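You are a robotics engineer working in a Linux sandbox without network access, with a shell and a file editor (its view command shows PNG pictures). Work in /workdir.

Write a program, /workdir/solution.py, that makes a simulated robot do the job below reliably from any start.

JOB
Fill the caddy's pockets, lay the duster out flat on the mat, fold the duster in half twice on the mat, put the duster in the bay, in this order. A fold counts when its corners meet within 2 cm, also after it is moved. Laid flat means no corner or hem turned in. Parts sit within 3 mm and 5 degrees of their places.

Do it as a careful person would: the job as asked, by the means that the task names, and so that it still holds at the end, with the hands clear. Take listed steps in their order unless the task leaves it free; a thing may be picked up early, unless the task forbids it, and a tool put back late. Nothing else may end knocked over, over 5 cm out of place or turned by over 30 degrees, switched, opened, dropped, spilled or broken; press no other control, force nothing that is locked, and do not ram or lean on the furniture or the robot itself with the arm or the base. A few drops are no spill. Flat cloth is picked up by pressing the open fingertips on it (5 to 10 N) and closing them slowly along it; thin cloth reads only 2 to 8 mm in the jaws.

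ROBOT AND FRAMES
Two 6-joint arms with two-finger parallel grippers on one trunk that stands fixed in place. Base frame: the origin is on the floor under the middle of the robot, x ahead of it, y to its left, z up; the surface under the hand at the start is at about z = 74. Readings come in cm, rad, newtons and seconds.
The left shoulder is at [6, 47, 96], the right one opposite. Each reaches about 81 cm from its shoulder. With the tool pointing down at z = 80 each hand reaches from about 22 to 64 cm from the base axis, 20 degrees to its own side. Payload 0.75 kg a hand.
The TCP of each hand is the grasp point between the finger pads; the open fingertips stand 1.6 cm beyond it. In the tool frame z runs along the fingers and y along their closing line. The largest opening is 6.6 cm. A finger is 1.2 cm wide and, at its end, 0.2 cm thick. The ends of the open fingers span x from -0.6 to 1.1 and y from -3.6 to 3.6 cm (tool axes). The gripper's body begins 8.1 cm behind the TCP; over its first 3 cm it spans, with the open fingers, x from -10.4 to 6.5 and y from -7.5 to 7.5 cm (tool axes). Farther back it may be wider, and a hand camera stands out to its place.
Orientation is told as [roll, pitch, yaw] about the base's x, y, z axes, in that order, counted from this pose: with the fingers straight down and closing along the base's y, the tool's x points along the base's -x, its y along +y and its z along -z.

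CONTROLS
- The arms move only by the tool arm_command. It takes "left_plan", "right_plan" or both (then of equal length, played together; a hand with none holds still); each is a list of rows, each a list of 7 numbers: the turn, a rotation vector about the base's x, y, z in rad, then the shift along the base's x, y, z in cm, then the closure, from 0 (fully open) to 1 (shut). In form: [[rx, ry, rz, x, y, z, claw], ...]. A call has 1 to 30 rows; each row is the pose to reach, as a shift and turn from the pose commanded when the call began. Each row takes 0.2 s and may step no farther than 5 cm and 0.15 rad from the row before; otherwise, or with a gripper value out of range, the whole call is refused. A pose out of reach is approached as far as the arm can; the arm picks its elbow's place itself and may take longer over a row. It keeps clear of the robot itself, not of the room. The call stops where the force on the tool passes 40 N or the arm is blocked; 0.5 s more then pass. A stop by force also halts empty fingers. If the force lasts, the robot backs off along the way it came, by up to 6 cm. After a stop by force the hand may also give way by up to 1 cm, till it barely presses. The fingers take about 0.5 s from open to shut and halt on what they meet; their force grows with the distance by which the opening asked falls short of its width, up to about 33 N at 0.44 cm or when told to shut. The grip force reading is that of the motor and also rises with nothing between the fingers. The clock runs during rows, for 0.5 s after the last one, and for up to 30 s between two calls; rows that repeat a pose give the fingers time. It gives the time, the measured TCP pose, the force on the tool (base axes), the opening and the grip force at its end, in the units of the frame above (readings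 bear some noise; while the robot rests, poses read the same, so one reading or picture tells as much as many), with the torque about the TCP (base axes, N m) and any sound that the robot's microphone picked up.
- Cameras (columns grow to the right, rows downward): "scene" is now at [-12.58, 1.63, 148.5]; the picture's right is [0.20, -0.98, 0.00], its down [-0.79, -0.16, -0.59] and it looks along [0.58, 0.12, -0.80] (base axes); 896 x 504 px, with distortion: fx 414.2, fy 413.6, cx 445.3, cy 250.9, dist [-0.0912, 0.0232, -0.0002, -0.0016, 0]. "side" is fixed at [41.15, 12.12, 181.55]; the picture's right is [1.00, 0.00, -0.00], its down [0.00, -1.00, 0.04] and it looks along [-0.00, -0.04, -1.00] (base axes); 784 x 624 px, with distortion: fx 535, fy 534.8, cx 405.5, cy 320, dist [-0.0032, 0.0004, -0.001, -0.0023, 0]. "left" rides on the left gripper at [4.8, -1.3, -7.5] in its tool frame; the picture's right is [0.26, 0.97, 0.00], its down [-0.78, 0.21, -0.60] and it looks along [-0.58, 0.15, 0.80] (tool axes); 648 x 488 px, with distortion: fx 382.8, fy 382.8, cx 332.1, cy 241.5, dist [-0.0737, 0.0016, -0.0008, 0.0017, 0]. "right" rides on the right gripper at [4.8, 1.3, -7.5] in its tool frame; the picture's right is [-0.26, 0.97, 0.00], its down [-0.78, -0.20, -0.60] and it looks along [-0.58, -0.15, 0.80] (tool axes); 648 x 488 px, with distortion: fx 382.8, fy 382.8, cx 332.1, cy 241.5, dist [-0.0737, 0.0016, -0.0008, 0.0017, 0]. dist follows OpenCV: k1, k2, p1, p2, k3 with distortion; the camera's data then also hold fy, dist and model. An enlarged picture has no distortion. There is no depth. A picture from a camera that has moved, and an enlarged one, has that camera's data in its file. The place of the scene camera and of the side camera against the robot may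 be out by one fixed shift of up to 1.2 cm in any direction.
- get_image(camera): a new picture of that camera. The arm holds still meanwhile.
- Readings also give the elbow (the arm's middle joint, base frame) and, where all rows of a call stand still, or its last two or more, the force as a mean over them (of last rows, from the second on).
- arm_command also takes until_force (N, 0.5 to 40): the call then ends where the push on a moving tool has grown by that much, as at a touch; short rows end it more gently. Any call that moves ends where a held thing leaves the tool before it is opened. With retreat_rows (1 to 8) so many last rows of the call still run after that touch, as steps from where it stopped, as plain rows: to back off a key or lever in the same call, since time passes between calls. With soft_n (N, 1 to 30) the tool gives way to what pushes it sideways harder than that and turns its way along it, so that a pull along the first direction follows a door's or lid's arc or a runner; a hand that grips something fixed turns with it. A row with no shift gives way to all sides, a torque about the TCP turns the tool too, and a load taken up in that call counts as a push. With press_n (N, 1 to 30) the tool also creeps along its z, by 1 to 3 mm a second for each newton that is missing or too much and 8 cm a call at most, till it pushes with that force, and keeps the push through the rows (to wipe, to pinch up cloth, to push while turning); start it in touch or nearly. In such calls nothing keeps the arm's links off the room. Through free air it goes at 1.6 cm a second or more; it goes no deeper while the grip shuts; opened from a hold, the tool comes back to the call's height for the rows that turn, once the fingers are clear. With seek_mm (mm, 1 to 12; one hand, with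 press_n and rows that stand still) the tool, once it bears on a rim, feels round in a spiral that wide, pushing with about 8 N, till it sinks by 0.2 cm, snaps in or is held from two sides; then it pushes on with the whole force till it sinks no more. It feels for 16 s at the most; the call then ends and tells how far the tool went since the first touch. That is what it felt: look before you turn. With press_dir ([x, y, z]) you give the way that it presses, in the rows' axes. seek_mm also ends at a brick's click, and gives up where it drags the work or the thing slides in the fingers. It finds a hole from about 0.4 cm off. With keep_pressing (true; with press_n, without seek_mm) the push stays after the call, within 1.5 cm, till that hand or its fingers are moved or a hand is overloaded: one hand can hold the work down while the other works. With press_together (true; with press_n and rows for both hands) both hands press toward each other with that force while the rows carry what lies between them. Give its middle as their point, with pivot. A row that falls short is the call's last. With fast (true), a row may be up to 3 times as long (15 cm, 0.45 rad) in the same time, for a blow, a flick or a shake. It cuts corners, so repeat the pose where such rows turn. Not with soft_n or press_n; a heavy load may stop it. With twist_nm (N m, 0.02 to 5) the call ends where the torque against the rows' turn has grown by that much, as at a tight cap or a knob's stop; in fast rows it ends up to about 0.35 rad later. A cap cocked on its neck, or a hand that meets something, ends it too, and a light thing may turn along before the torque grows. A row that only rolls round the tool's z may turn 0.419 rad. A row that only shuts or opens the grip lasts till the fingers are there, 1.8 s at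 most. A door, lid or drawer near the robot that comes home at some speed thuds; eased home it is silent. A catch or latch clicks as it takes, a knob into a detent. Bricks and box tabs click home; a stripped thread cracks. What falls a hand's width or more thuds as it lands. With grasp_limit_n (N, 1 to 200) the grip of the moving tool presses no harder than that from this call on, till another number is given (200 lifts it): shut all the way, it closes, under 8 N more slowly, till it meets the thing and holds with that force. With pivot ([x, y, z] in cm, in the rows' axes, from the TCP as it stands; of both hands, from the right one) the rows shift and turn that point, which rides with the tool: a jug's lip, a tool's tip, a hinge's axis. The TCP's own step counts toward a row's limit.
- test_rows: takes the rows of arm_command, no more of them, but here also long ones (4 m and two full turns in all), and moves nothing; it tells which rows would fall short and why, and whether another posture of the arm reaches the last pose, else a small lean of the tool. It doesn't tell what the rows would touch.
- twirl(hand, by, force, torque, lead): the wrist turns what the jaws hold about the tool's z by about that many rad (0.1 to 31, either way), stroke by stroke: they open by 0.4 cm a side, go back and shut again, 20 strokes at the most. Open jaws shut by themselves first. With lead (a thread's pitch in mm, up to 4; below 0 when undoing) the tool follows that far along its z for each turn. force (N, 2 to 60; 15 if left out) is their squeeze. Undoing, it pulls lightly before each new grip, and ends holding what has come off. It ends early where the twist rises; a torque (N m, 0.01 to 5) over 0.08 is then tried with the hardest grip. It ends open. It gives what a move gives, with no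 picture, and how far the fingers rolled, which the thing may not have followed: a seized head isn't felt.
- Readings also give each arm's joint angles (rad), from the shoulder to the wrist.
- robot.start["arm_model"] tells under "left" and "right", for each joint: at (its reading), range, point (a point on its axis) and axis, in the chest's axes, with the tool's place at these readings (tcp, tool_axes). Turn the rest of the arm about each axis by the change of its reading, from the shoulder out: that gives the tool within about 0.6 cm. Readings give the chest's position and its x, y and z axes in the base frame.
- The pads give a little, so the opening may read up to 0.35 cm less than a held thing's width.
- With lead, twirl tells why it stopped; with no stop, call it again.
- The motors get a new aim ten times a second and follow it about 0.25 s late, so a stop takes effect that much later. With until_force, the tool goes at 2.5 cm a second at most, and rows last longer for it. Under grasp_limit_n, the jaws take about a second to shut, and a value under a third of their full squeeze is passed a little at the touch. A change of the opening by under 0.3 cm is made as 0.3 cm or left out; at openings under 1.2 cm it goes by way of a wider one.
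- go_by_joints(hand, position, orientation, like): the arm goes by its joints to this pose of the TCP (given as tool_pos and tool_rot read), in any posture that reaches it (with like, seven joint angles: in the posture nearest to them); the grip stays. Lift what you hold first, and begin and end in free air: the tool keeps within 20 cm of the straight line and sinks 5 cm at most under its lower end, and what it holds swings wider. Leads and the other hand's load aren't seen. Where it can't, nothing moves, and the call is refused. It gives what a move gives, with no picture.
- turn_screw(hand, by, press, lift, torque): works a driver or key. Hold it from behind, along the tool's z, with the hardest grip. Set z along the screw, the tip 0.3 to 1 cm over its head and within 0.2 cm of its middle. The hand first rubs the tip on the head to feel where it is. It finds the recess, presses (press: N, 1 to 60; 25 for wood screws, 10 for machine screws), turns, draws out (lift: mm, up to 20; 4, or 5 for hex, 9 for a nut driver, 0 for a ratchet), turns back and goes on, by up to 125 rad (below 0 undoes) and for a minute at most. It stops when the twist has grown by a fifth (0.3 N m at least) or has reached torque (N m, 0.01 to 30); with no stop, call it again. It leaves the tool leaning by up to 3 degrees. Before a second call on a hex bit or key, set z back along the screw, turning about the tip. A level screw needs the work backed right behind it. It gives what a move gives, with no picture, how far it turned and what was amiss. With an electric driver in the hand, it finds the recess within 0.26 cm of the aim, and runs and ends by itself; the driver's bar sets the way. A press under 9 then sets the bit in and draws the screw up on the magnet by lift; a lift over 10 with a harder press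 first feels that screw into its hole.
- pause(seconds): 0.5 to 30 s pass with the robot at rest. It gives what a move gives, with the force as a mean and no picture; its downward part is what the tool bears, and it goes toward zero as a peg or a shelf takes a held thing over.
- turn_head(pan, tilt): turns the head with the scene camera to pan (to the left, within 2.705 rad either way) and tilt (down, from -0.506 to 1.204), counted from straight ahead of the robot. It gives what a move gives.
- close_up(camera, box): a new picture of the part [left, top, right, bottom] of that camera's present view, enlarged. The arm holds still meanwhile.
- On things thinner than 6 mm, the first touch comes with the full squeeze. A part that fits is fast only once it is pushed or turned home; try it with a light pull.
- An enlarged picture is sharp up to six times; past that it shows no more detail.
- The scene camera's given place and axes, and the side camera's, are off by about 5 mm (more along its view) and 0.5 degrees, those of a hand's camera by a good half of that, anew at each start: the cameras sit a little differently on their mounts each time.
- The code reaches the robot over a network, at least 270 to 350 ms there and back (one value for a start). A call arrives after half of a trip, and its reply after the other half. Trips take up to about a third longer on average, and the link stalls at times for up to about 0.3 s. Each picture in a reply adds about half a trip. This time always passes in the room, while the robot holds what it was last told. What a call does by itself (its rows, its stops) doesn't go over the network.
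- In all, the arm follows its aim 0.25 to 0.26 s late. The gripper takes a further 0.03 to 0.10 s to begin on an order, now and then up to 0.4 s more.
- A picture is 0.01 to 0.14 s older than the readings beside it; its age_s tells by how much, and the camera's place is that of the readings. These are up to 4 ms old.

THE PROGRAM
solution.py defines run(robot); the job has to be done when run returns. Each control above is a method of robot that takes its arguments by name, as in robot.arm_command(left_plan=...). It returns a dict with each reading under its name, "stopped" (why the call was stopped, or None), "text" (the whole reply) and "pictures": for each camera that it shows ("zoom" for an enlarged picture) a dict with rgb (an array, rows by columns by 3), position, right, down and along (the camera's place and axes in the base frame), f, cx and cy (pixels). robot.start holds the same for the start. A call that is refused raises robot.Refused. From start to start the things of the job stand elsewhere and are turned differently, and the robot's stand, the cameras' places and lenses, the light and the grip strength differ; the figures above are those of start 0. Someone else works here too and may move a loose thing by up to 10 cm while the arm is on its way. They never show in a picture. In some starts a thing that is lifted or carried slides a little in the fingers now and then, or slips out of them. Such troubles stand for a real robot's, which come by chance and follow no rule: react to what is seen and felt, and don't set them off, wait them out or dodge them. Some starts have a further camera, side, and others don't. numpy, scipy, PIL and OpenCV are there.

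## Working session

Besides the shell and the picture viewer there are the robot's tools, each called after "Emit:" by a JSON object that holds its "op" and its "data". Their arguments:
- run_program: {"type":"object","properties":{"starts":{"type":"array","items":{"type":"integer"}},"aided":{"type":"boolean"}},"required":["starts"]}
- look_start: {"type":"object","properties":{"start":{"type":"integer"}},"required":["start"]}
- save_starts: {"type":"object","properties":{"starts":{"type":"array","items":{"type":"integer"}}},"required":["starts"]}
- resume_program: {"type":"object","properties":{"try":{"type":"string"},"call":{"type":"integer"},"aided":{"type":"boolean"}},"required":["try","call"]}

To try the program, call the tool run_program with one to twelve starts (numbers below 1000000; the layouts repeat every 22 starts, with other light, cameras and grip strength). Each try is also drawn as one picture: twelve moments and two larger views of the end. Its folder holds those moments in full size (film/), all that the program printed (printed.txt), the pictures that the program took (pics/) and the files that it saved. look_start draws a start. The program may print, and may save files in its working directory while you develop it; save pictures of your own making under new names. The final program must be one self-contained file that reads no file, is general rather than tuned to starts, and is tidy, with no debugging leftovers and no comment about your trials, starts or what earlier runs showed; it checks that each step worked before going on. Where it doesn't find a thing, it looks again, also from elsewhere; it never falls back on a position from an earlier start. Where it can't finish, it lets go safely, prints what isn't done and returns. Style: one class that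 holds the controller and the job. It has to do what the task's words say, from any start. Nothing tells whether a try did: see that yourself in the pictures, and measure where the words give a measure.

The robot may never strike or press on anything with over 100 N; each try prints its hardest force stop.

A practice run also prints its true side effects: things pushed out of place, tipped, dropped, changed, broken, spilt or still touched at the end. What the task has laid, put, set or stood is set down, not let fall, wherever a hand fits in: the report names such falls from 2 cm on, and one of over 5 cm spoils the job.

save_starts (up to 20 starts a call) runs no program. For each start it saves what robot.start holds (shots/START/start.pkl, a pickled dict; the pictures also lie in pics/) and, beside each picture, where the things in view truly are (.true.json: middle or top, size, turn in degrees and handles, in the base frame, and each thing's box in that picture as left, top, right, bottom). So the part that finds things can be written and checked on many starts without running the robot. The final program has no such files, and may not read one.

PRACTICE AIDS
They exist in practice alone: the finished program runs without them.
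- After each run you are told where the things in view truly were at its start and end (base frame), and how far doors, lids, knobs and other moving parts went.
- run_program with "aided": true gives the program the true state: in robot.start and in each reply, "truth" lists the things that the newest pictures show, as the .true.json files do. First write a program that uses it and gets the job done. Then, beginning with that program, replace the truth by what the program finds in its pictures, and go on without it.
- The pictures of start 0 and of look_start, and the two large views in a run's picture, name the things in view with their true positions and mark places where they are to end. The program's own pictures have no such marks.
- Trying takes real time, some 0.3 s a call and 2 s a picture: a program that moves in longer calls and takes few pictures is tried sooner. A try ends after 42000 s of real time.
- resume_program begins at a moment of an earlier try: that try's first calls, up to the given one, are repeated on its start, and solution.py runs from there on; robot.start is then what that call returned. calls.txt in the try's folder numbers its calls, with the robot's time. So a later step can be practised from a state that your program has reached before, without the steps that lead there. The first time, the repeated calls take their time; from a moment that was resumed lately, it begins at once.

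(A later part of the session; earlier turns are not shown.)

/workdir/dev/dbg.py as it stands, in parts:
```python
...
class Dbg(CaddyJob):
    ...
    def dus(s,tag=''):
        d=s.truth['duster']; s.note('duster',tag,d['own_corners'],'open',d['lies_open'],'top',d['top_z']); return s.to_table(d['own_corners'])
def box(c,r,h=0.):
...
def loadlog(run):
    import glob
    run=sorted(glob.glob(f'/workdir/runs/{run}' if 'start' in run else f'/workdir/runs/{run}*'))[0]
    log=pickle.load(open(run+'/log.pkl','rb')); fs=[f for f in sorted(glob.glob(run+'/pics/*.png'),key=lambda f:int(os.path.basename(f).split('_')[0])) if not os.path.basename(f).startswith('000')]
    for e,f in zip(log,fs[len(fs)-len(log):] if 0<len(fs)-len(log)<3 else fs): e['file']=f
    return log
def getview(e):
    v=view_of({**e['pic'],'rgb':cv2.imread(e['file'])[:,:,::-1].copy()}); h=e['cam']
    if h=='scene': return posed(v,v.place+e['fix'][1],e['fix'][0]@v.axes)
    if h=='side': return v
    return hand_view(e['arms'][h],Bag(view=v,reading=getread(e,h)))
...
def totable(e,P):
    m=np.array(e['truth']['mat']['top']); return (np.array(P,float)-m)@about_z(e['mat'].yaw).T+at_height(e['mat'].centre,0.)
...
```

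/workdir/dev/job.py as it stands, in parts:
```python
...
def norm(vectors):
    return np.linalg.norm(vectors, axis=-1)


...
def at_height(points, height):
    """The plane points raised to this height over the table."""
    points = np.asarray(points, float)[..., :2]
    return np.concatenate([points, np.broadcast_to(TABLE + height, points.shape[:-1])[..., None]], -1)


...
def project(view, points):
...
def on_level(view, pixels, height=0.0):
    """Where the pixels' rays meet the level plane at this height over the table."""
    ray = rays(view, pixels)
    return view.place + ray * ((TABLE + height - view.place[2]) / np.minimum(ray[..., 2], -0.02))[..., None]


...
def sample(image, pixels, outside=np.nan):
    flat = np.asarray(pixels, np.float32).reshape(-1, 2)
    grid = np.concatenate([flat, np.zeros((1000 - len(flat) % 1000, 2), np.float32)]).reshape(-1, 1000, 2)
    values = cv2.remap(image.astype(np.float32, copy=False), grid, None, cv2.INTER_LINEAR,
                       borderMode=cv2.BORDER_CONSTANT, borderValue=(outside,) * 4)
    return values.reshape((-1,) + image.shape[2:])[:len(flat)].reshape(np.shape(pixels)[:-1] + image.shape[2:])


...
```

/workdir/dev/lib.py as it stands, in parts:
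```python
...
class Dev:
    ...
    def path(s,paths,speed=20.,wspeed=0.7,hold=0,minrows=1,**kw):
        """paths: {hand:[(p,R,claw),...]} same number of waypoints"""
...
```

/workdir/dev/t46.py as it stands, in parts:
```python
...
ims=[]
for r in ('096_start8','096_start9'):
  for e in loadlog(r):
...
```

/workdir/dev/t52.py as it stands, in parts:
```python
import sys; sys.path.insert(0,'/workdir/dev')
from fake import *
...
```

```bash
cd /workdir; cut -c1-210 runs/098_start8/log.txt
```

```text
[3|p1|t5|r14] SURVEY uuuuuuu [ 45.38 -37.34]
[3|p1|t5|r16] MOVE screw pot right seat cost 0.7 lean 0 w 4.3 [ 51.69 -19.84] [ 32.64 -44.94]
[5|p2|t13|r32]   see 0.64 [ 0.24  0.09 -0.  ]
[7|p3|t15|r39]   see 0.73 [ 0.01 -0.03 -0.  ]
[9|p3|t19|r47]   picked True [-0.07 -0.    0.17] 4.1 true [ 51.85 -19.7 ] foot 0.0 yaw -28.0 tilt 1
[11|p4|t25|r67]   held 0.62 [0.13 0.09 0.11] -0.0
[11|p4|t25|r67]   caddy 0.34 [ 0.16 -0.16  0.13]
[11|p4|t25|r67]     miss [-0.19  0.37  1.9 ] [1.5 0.7 0.6]
[12|p4|t28|r74]     miss [-0.05  0.03 -0.06] [-0.37 -0.21  0.34]
[13|p5|t28|r76]   held 0.65 [-0.05 -0.04  0.02] -0.0
[13|p5|t28|r76]   caddy 0.38 [ 0.05 -0.04 -0.05]
[13|p5|t28|r76]     miss [-0.1   0.02  0.  ] [-0.37 -0.21  0.25]
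[14|p5|t30|r82]     miss [ 0.   -0.09  0.09] [-0.02  0.07  0.22]
[15|p5|t32|r88]     miss [ 0.04  0.03 -0.05] [-0.04  0.08  0.1 ]
[16|p5|t34|r92]   lower 0.06 F [1.2, 0.6, 1.4]
[17|p5|t36|r97]   lower 0.05 F [-0.9, -0.5, 9.2]
[17|p5|t36|r97]   put True 4.1
[20|p6|t42|r117] SURVEY Suuuuuu [ 45.38 -37.34]
[20|p6|t42|r118] MOVE push switch right seat cost 0.8 lean 0 w 2.5 [ 58.57 -19.51] [ 32.57 -39.93]
[23|p7|t52|r137]   see 0.49 [ 0.04 -0.01  0.  ]
[25|p8|t54|r143]   see 0.50 [-0.63  0.05  0.35]
[30|p8|t62|r156]   picked True [ 0.61 -0.   -0.34] 2.36 true [ 58.55 -19.52] foot 0.3 yaw -139.0 tilt 3
[32|p9|t68|r175]   held 0.61 [-0.65  0.03 -0.46] 13.0
[32|p9|t68|r175]   caddy 0.36 [ 0.1  -0.13  0.09]
[32|p9|t68|r175]     miss [-0.52 -0.34  1.39] [-10.31   6.96   0.77]
[33|p9|t71|r180]     miss [ 0.07 -0.06  0.  ] [-0.06 -0.21 -0.03]
[34|p9|t73|r185]     miss [-0.04  0.07 -0.11] [ 0.05 -0.01 -0.03]
[35|p10|t73|r188]   held 0.65 [-0.07 -0.    0.12] -0.0
[35|p10|t73|r188]   caddy 0.41 [ 0.07 -0.03 -0.01]
[35|p10|t73|r188]     miss [-0.14  0.05  0.02] [ 0.06 -0.01 -0.08]
[36|p10|t76|r195]     miss [-0.04  0.03  0.05] [0.19 0.17 0.15]
[37|p11|t76|r197]   held 0.70 [0.01 0.03 0.01] -0.0
[37|p11|t76|r197]   caddy 0.40 [-0.01  0.03  0.01]
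[37|p11|t76|r197]     miss [-0.05  0.02  0.06] [0.19 0.17 0.17]
[38|p11|t78|r201]   lower 0.07 F [1.1, -0.5, 2.7]
[39|p11|t80|r205]   lower 0.25 F [-3.4, -1.2, 17.0]
[39|p11|t80|r205]   put True 2.36
[42|p12|t86|r223] SURVEY SSuuuuu [ 45.37 -37.32]
[42|p12|t86|r223] MOVE lock relay right seat cost 0.9 lean 0 w 2.3 [ 39.51 -14.89] [ 32.5 -35.4]
[44|p13|t92|r238]   see 1.00 [ 0.36  0.04 -0.  ]
[46|p14|t95|r244]   see 0.92 [ 0.03 -0.05 -0.  ]
[48|p14|t99|r252]   picked True [-0.1  -0.    0.02] 2.17 true [ 39.79 -14.95] foot 0.0 yaw -91.0 tilt 0
[51|p15|t107|r277]   held 0.82 [0.14 0.05 0.01] -0.0
[51|p15|t107|r277]   caddy 0.35 [ 0.12 -0.22  0.09]
[51|p15|t107|r277]     miss [-0.4   0.36  1.64] [0.8  1.23 0.49]
[52|p15|t110|r283]     miss [-0.03  0.09  0.07] [-0.19 -0.27  0.51]
[53|p15|t112|r288]     miss [-0.02 -0.01  0.13] [ 0.14  0.26 -0.11]
[54|p16|t112|r291]   held 0.90 [ 0.02 -0.04 -0.05] -0.0
[54|p16|t112|r291]   caddy 0.33 [ 0.02 -0.06  0.  ]
[54|p16|t112|r291]     miss [0.01 0.07 0.08] [ 0.14  0.26 -0.13]
[55|p16|t114|r295]   lower 0.07 F [1.4, 0.1, 1.9]
[56|p16|t116|r299]   lower 0.03 F [-1.2, -0.2, 10.4]
[56|p16|t116|r299]   put True 2.17
[59|p17|t122|r320] SURVEY SSSuuuu [ 45.37 -37.32]
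[59|p17|t122|r320] MOVE fuse case right seat cost 2.8 lean 38 w 3.2000000000000006 [ 40.24 -22.37] [ 32.42 -30.09]
[61|p18|t129|r334]   see 0.71 [ 0.24 -0.03  0.  ]
[63|p19|t132|r340]   see 0.72 [ 0.02 -0.06 -0.  ]
[66|p19|t137|r353]   picked True [-0.07 -0.   -0.04] 3.08 true [ 40.48 -22.34] foot 0.0 yaw -79.0 tilt 0
[68|p19|t147|r381]    STOPPED stopped in row 10 (right hand): the held thing left the tool; the commanded pose is now the measured one
[69|p19|t148|r385]   put False 0.0
[72|p20|t154|r401] SURVEY SSSuuuu [ 45.36 -37.31]
[72|p20|t154|r401]    !! fuse case [ 32.7  -29.93  75.46] true [ 31.97 -29.94] foot 0.3 yaw 108.0 tilt 55
[72|p20|t154|r402] MOVE fuse case right seat cost 2.2 lean 0 w 3.2000000000000006 [ 32.7  -29.93] [ 32.41 -30.09]
[74|p21|t162|r415]   see 0.27 [-0.05 -0.6   0.  ]
[76|p22|t164|r421]   see 0.39 [-0.28 -0.01  0.  ]
[79|p22|t169|r437]   picked False [-0.06 -0.    0.16] 3.8 true [ 31.67 -29.85] foot 0.4 yaw 104.0 tilt 59
[84|p24|t180|r464]   handlook {'fuse case'}
[85|p24|t183|r472] SURVEY SSSuuuu [ 45.18 -37.03]
[85|p24|t183|r472]    !! fuse case [ 31.6 -30.3  74. ] true [ 31.67 -29.95] foot 0.3 yaw 106.0 tilt 57
[85|p24|t183|r477] MOVE torch right seat cost 0.0 lean 0 w 2.2 [ 45.53 -19.63] [ 39.06 -43.98]
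[87|p25|t194|r499]   see 0.79 [-0.02 -0.   -0.  ]
[89|p26|t196|r505]   see 0.85 [0.03 0.01 0.  ]
[91|p26|t200|r512]   picked True [-0.06 -0.    0.04] 2.09 true [ 45.35 -19.58] foot 0.0 yaw -94.0 tilt 1
[93|p27|t204|r527]   held 0.66 [-0.03  0.02  0.24] 0.0
[93|p27|t204|r527]   caddy 0.31 [ 0.21 -0.18  0.12]
[93|p27|t204|r527]     miss [-0.49  0.31  1.6 ] [-0.5   0.95  0.38]
[94|p27|t207|r533]     miss [0.24 0.08 0.1 ] [ 0.09 -0.04 -0.31]
[95|p27|t209|r539]     miss [ 0.05 -0.1  -0.04] [-0.21 -0.16  0.08]
[96|p27|t211|r545]     miss [-0.05  0.02  0.05] [ 0.35 -0.05  0.09]
[97|p28|t211|r548]   held 0.76 [0.01 0.06 0.03] 0.0
[97|p28|t211|r548]   caddy 0.31 [ 0.01 -0.01  0.03]
[97|p28|t211|r548]     miss [-0.12  0.04  0.05] [ 0.35 -0.05  0.09]
[98|p28|t214|r556]     miss [-0.05  0.05  0.02] [-0.21  0.13 -0.08]
[99|p28|t215|r560]   lower -0.00 F [1.0, -0.9, 0.3]
[100|p28|t217|r566]   lower 0.18 F [-1.6, 0.4, 8.9]
[100|p28|t217|r566]   put True 2.09
[103|p29|t223|r581] SURVEY SSSuSuu [ 45.17 -37.03]
[103|p29|t223|r581]    !! fuse case [ 31.64 -29.36  76.95] true [ 31.67 -29.95] foot 0.3 yaw 106.0 tilt 57
[103|p29|t223|r581] MOVE fuse case right seat cost 1.8 lean 0 w 3.2000000000000006 [ 31.64 -29.36] [ 32.14 -29.95]
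[105|p30|t230|r600]   see 0.34 [ 0.39 -1.47  0.28]
[107|p31|t232|r607]   see 0.34 [-0.2   0.02 -0.  ]
[108|p31|t234|r610]    REACH arm_command ["right hand out of reach, approached as far as the arm can: row 1 (row 1: the arm would meet the robot's body; short by 1.4 cm and 0.0 rad)"]
[109|p31|t235|r613]   picked False None 5.47 true [ 31.67 -29.95] foot 0.3 yaw 106.0 tilt 57
[114|p33|t244|r636]   handlook {'fuse case'}
[115|p33|t248|r642] SURVEY SSSSSuu [ 45.17 -37.03]
[115|p33|t248|r642]    !! fuse case [ 32.09 -30.28  74.4 ] true [ 31.67 -29.95] foot 0.3 yaw 106.0 tilt 57
[115|p33|t248|r642] MOVE line tester right seat cost 1.5 lean -22 w 4.2 [ 65.02 -12.07] [ 38.88 -37.18]
[118|p34|t257|r663]   see 0.76 [ 0.4  -0.11  0.  ]
[120|p35|t259|r668]   see 0.98 [-0.01  0.01  0.  ]
[123|p35|t264|r680]   picked True [ 0.01 -0.    0.07] 4.1 true [ 65.26 -12.04] foot 0.0 yaw -72.0 tilt 0
[126|p36|t274|r716]   held 0.98 [0.14 0.14 0.17] 0.0
[126|p36|t274|r716]   caddy 0.33 [0.21 0.12 0.13]
[126|p36|t274|r716]     miss [0.04 0.45 1.49] [-0.44 -0.26  0.15]
[127|p36|t276|r725]     miss [-0.1  -0.03 -0.11] [-0.24  0.   -0.  ]
[128|p36|t278|r732]     miss [-0.04 -0.06 -0.05] [-0.13 -0.17 -0.05]
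[129|p37|t278|r735]   held 0.98 [-0.01 -0.02  0.03] -0.0
[129|p37|t278|r735]   caddy 0.33 [ 0.01 -0.04  0.02]
[129|p37|t278|r735]     miss [-0.05 -0.04 -0.04] [-0.13 -0.17  0.02]
[130|p37|t280|r742]   lower -0.00 F [0.8, 0.2, 1.2]
[131|p37|t282|r748]   lower 0.08 F [0.9, -0.2, 5.0]
[131|p37|t282|r748]   put True 4.1
[134|p38|t286|r764] SURVEY SSSuSSu [ 45.13 -37.02]
[134|p38|t286|r764]    !! fuse case [ 31.71 -29.47  76.76] true [ 31.67 -29.95] foot 0.3 yaw 106.0 tilt 57
[134|p38|t286|r764] MOVE fuse case right seat cost 2.1 lean -15 w 3.2000000000000006 [ 31.71 -29.47] [ 32.1  -29.95]
[136|p39|t294|r782]   see 0.54 [-0.13 -0.5   0.  ]
[138|p40|t296|r789]   see 0.45 [-0.02 -0.35 -0.  ]
[140|p40|t300|r798]   picked True [-0.05  0.   -0.09] 3.5 true [ 31.47 -29.95] foot 0.3 yaw 106.0 tilt 57
[142|p41|t303|r811]   held 0.50 [-0.26  0.11 -0.6 ] -0.0
[142|p41|t303|r811]   caddy 0.49 [-0.08 -0.22  0.1 ]
[142|p41|t303|r811]     miss [-0.2   0.36  0.58] [0.54 0.01 0.18]
[143|p41|t306|r818]     miss [0.1  0.5  0.35] [ 0.35 -0.46  0.11]
[144|p41|t308|r825]     miss [ 0.1   0.02 -0.11] [-0.08 -0.26 -0.3 ]
[145|p41|t310|r833]     miss [-0.01 -0.28 -0.05] [-0.16  0.54 -0.26]
[147|p42|t312|r842]   held 0.65 [-0.29  0.05  0.14] -0.0
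[147|p42|t312|r842]   caddy 0.42 [-0.01 -0.05 -0.01]
[147|p42|t312|r842]     miss [-0.01 -0.29  0.1 ] [-0.12 -0.15  0.12]
[148|p42|t314|r850]     miss [-0.05  0.11 -0.05] [-0.01  0.03  0.08]
[149|p42|t316|r858]     miss [-0.05 -0.05 -0.09] [-0.06  0.25 -0.21]
[150|p43|t316|r860]   held 0.63 [-0.02 -0.05  0.02] -0.0
[150|p43|t316|r860]   caddy 0.43 [ 0.02 -0.   -0.  ]
[150|p43|t316|r860]     miss [-0.02 -0.07 -0.06] [-0.06  0.25 -0.2 ]
[151|p43|t318|r866]   lower 0.70 F [-8.8, -1.0, 29.6]
[153|p44|t321|r876]   held 0.59 [-0.04  0.07  0.25] 0.0
[153|p44|t321|r876]   caddy 0.40 [ 0.   -0.03  0.05]
[153|p44|t321|r876]     miss [-0.08 -0.1   2.18] [ 0.03  0.24 -0.03]
[154|p44|t323|r883]     miss [-0.01 -0.02 -0.11] [-0.09 -0.22 -0.02]
[155|p44|t325|r888]   lower 0.90 F [-8.5, -3.2, 32.4]
[157|p45|t327|r898]   held 0.55 [ 0.03 -0.    0.04] 0.0
[157|p45|t327|r898]   put False 3.53
[160|p46|t334|r916] SURVEY SSSuSSu [ 45.   -37.06]
[160|p46|t334|r916]    !! fuse case [ 32.74 -30.48  74.68] true [ 31.97 -30.14] foot 0.3 yaw 91.0 tilt 56
[160|p46|t334|r917] MOVE fuse case right seat cost 4.0 lean 0 w 3.2000000000000006 [ 32.74 -30.48] [ 31.89 -30.13]
[162|p47|t341|r933]   see 0.38 [-0.32  0.02 -0.  ]
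[164|p48|t343|r938]   see 0.65 [0.14 0.07 1.13]
[164|p48|t343|r938]   picked False None 5.4 true [ 31.97 -30.14] foot 0.3 yaw 91.0 tilt 56
[169|p50|t353|r960]   handlook {'fuse case'}
[170|p50|t356|r966] SURVEY SSSSSSu [ 45.   -37.06]
[170|p50|t356|r966]    !! fuse case [ 32.03 -30.    74.4 ] true [ 31.97 -30.14] foot 0.3 yaw 91.0 tilt 56
[170|p50|t356|r967] MOVE lens cleaner right seat cost 0.3 lean 0 w 3.2000000000000006 [ 51.29 -10.29] [ 38.46 -30.49]
[173|p51|t366|r994]   see 0.62 [ 0.22 -0.06  0.  ]
[175|p52|t368|r999]   see 0.64 [ 0.01 -0.01  0.  ]
[178|p52|t373|r1010]   picked True [-0.03 -0.    0.05] 2.96 true [ 51.34 -10.41] foot 0.0 yaw 179.0 tilt 0
[180|p53|t379|r1032]   held 0.74 [ 0.15 -0.03 -0.15] 0.8
[180|p53|t379|r1032]   caddy 0.43 [ 0.18 -0.16 -0.04]
[180|p53|t379|r1032]     miss [-0.17  0.84  1.3 ] [-0.21 -0.17 -0.04]
[181|p53|t382|r1038]     miss [-0.12 -0.07 -0.06] [0.04 0.09 0.02]
[182|p53|t384|r1045]     miss [-0.09  0.13 -0.  ] [-0.02  0.2  -0.03]
[183|p53|t386|r1052]     miss [ 0.14  0.   -0.05] [-0.07 -0.32  0.18]
[185|p54|t388|r1062]   held 0.73 [-0.    0.01  0.  ] 0.0
[185|p54|t388|r1062]   caddy 0.38 [0.01 0.01 0.01]
[185|p54|t388|r1062]     miss [-0.05 -0.02 -0.01] [-0.08  0.32 -0.34]
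[186|p54|t390|r1068]   lower 0.05 F [0.1, 0.7, 2.2]
[187|p54|t392|r1073]   lower -0.02 F [0.7, 1.0, 5.7]
[187|p54|t392|r1073]   put True 2.96
[190|p55|t397|r1089] SURVEY SSSuSSS [ 44.99 -37.05]
[190|p55|t397|r1089]    !! fuse case [ 32.84 -30.59  74.52] true [ 31.97 -30.14] foot 0.3 yaw 91.0 tilt 56
[191|p56|t397|r1105] SURVEY SSSuSSS [ 44.99 -37.05]
[191|p56|t397|r1105]    !! fuse case [ 32.84 -30.58  74.52] true [ 31.97 -30.14] foot 0.3 yaw 91.0 tilt 56
[192|p57|t397|r1121] SURVEY SSSuSSS [ 44.99 -37.05]
[192|p57|t397|r1121]    !! fuse case [ 32.84 -30.58  74.52] true [ 31.97 -30.14] foot 0.3 yaw 91.0 tilt 56
[192|p57|t397|r1125] PARTS False
```

```bash
cd /workdir; cat > dev/t53.py <<'E'
import sys; sys.path.insert(0,'/workdir/dev')
from dbg import *
rows=[]
for r in('098_start1','098_start6','098_start9','098_start12','098_start13','098_start16','098_start19','096_start8'):
    log=loadlog(r)
    for i,e in enumerate(log):
        if e['tag']=='probe scoop':
            pre=[x for x in log[:i] if x['tag']=='duster'][-1]; post=[x for x in log[i:i+6] if x['tag']=='bay'][:1]
            row=[]
            for x in [pre,e]+post:
                v=getview(x); C=totable(x,x['truth']['duster']['own_corners']); c=totable(x,[x['truth']['duster']['centre']])[0]
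                g=np.mgrid[12:-12:-.075,12:-12:-.075].transpose(1,2,0); P=at_height(c[:2]+g,.8)
                im=sample(v.rgb,project(v,P),0.).astype(np.uint8)[:,:,::-1].copy()
                for k,j in enumerate(e['order']):
                    q=on_level(v,project(v,C[j]),.8); p=((12-(q-c)[:2])/.075)[::-1].astype(int); cv2.putText(im,str(k+1),(int(p[0])-4,int(p[1])+4),0,.4,(255,0,0),1)
                cv2.putText(im,f"{r[4:]} {x['n']} {norm(C[:,None]-C[None]).max():.1f} o{x['read']['right_opening']}",(3,14),0,.45,(255,255,255),1); row.append(im)
            rows.append(np.hstack(row+[row[0]*0]*(3-len(row))))
rows+=[rows[0]*0]*(len(rows)%2)
im=np.vstack([np.hstack(rows[i:i+2]) for i in range(0,len(rows),2)]); cv2.imwrite('v/s.png',im[:1280]); cv2.imwrite('v/s2.png',im[1280:])
E
python3 dev/t53.py; for s in 1 6 9 12 13 16 19; do grep -B3 -A1 SCOOP runs/098_start$s/log.txt | grep -v "^--" | cut -c1-170; done
```

```text
[601|p81|t1408|r6544]   packet est 3.6 True
[616|p89|t1435|r6619]   at r e=[-0.03  0.08  0.01] lean=-1 F=1.1
[618|p89|t1440|r6694]   up r [39.41  0.1  74.9 ] o=0.42 g=20.6
[618|p89|t1440|r6694] SCOOP 5.0 True
[619|p90|t1440|r6698] ER4 scoop    max 1.7 top 3.8 [ -1.3   0.8 -0.2] [  0.3   0.7  0.3] [ -0.6  -0.5  0.7] | z 0.4 r tip [  8.7  10.3 -0.5] r0.03 o0.42
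[412|p58|t978|r4630]   packet est 3.6 True
[427|p66|t1006|r4675]   at r e=[0.12 0.28 0.02] lean=-1 F=0.9
[430|p66|t1021|r4769]   up r [36.92  0.44 75.17] o=0.31 g=29.8
[430|p66|t1021|r4769] SCOOP 5.0 True
[431|p67|t1021|r4772] ER4 scoop    max 3.7 top 3.7 [ -0.0   0.2  0.0] [  1.3   2.5  0.4] [  3.7   0.0  0.0] | z 0.1 r tip [  0.0  11.1 -1.1] r0.04 o0.31
[280|p51|t581|r2494]   packet est 5.0 True
[295|p59|t606|r2551]   at r e=[-0.06 -0.1  -0.23] lean=-1 F=3.2
[298|p59|t618|r2685]   up r [ 36.74 -17.52  75.57] o=0.42 g=32.0
[298|p59|t618|r2685] SCOOP 5.0 True
[299|p60|t618|r2690] ER4 scoop    max 2.8 top 4.7 [ -1.6   1.2  0.0] [  0.5   2.8  0.0] [ -0.5   1.2  1.0] | z 0.1 r tip [  5.8   9.0 -1.5] r0.03 o0.42
[538|p84|t1150|r5223]   packet est 2.8 True
[553|p92|t1175|r5302]   at r e=[ 0.04  0.04 -0.01] lean=-1 F=2.1
[555|p92|t1180|r5352]   up r [ 37.69 -18.19  75.81] o=0.38 g=32.1
[555|p92|t1180|r5352] SCOOP 5.0 True
[556|p93|t1180|r5357] ER4 scoop    max 3.6 top 4.3 [ -0.5   1.2  0.0] [ -0.7   1.3  0.1] [ -2.5  -0.7  2.3] | z 0.1 r tip [  4.0  12.4 -1.7] r0.03 o0.38
[388|p58|t869|r4015]   packet est 4.2 True
[403|p66|t896|r4059]   at r e=[0.07 0.06 0.11] lean=-1 F=0.6
[408|p66|t932|r4255]   up r [36.97  0.33 75.6 ] o=0.38 g=5.3
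[408|p66|t932|r4255] SCOOP 5.0 True
[409|p67|t932|r4258] ER4 scoop    max 3.2 top 4.0 [ -1.5   2.7  0.2] [ -0.9   3.0  0.5] [  0.8   0.6  0.6] | z 0.2 r tip [  5.6  10.3 -1.4] r0.03 o0.38
[244|p47|t541|r2403]   packet est 4.3 True
[260|p55|t567|r2459]   at r e=[0.32 0.3  0.26] lean=-1 F=2.0
[262|p55|t572|r2497]   up r [ 37.77 -18.54  75.73] o=0.26 g=27.8
[265|p55|t579|r2524] SCOOP 5.0 False
[266|p56|t579|r2527] ER4 scoop    max 2.9 top 4.1 [  0.7   0.5  0.0] [ -0.1   1.0  0.4] [  1.1  -1.3  1.7] | z 0.1
[267|p57|t579|r2528]   packet est 4.5 True
[271|p58|t587|r2550]   at r e=[0.11 0.06 0.04] lean=-1 F=3.0
[274|p58|t600|r2693]   up r [ 36.7  -17.31  75.69] o=0.29 g=27.7
[274|p58|t600|r2693] SCOOP 5.6 True
[275|p59|t600|r2697] ER4 scoop    max 3.0 top 6.1 [  0.8   0.4  0.0] [  0.2   0.8  0.3] [  1.6  -1.3  1.9] | z 0.1 r tip [  3.1  10.8 -1.6] r0.04 o0.29
[452|p80|t1004|r4642]   packet est 4.2 True
[467|p88|t1029|r4684]   at r e=[ 0.05 -0.01 -0.03] lean=-1 F=1.9
[469|p88|t1034|r4716]   up r [ 36.73 -16.38  75.73] o=0.36 g=27.9
[469|p88|t1034|r4716] SCOOP 5.0 True
[470|p89|t1034|r4719] ER4 scoop    max 2.3 top 3.9 [ -0.1   0.8  0.8] [  0.2   1.3  1.1] [ -1.5  -0.1  0.6] | z 0.1 r tip [  7.1  11.1 -1.6] r0.04 o0.36
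[386|p58|t820|r3638]   packet est 3.6 True
[401|p66|t846|r3690]   at r e=[0.09 0.15 0.15] lean=-1 F=1.6
[404|p66|t853|r3740]   up r [ 37.6  -16.89  76.31] o=0.27 g=33.1
[407|p66|t861|r3769] SCOOP 5.0 False
[408|p67|t861|r3770] ER4 scoop    max 4.4 top 2.7 [  1.3   0.7  0.1] [  1.1   0.9  0.2] [  3.8  -2.2  0.0] | z 0.1
[409|p68|t861|r3772]   packet est 5.3 True
[413|p69|t869|r3792]   at r e=[ 0.16 -0.04  0.12] lean=-1 F=1.3
[415|p69|t875|r3824]   up r [ 37.46 -16.55  75.63] o=1.03 g=30.0
[415|p69|t875|r3824] SCOOP 5.6 True
[416|p70|t875|r3827] ER4 scoop    max 4.5 top 4.0 [  1.4   0.6  0.2] [  1.3   0.8  0.3] [  3.7  -2.5  0.0] | z 0.1 r tip [  3.8  12.3 -1.5] r0.03 o1.03
[482|p73|t1160|r5462]   packet est 4.2 True
[497|p81|t1188|r5512]   at r e=[ 0.12  0.05 -0.01] lean=-1 F=1.0
[500|p81|t1205|r5635]   up r [ 36.29 -17.37  75.98] o=0.31 g=30.8
[500|p81|t1205|r5635] SCOOP 5.0 True
[501|p82|t1205|r5644] ER4 scoop    max 3.3 top 4.6 [  0.6   0.3  0.1] [ -1.0   0.5  0.8] [  0.6  -2.4  1.3] | z 0.1 r tip [  6.1  11.7 -1.9] r0.04 o0.31
```

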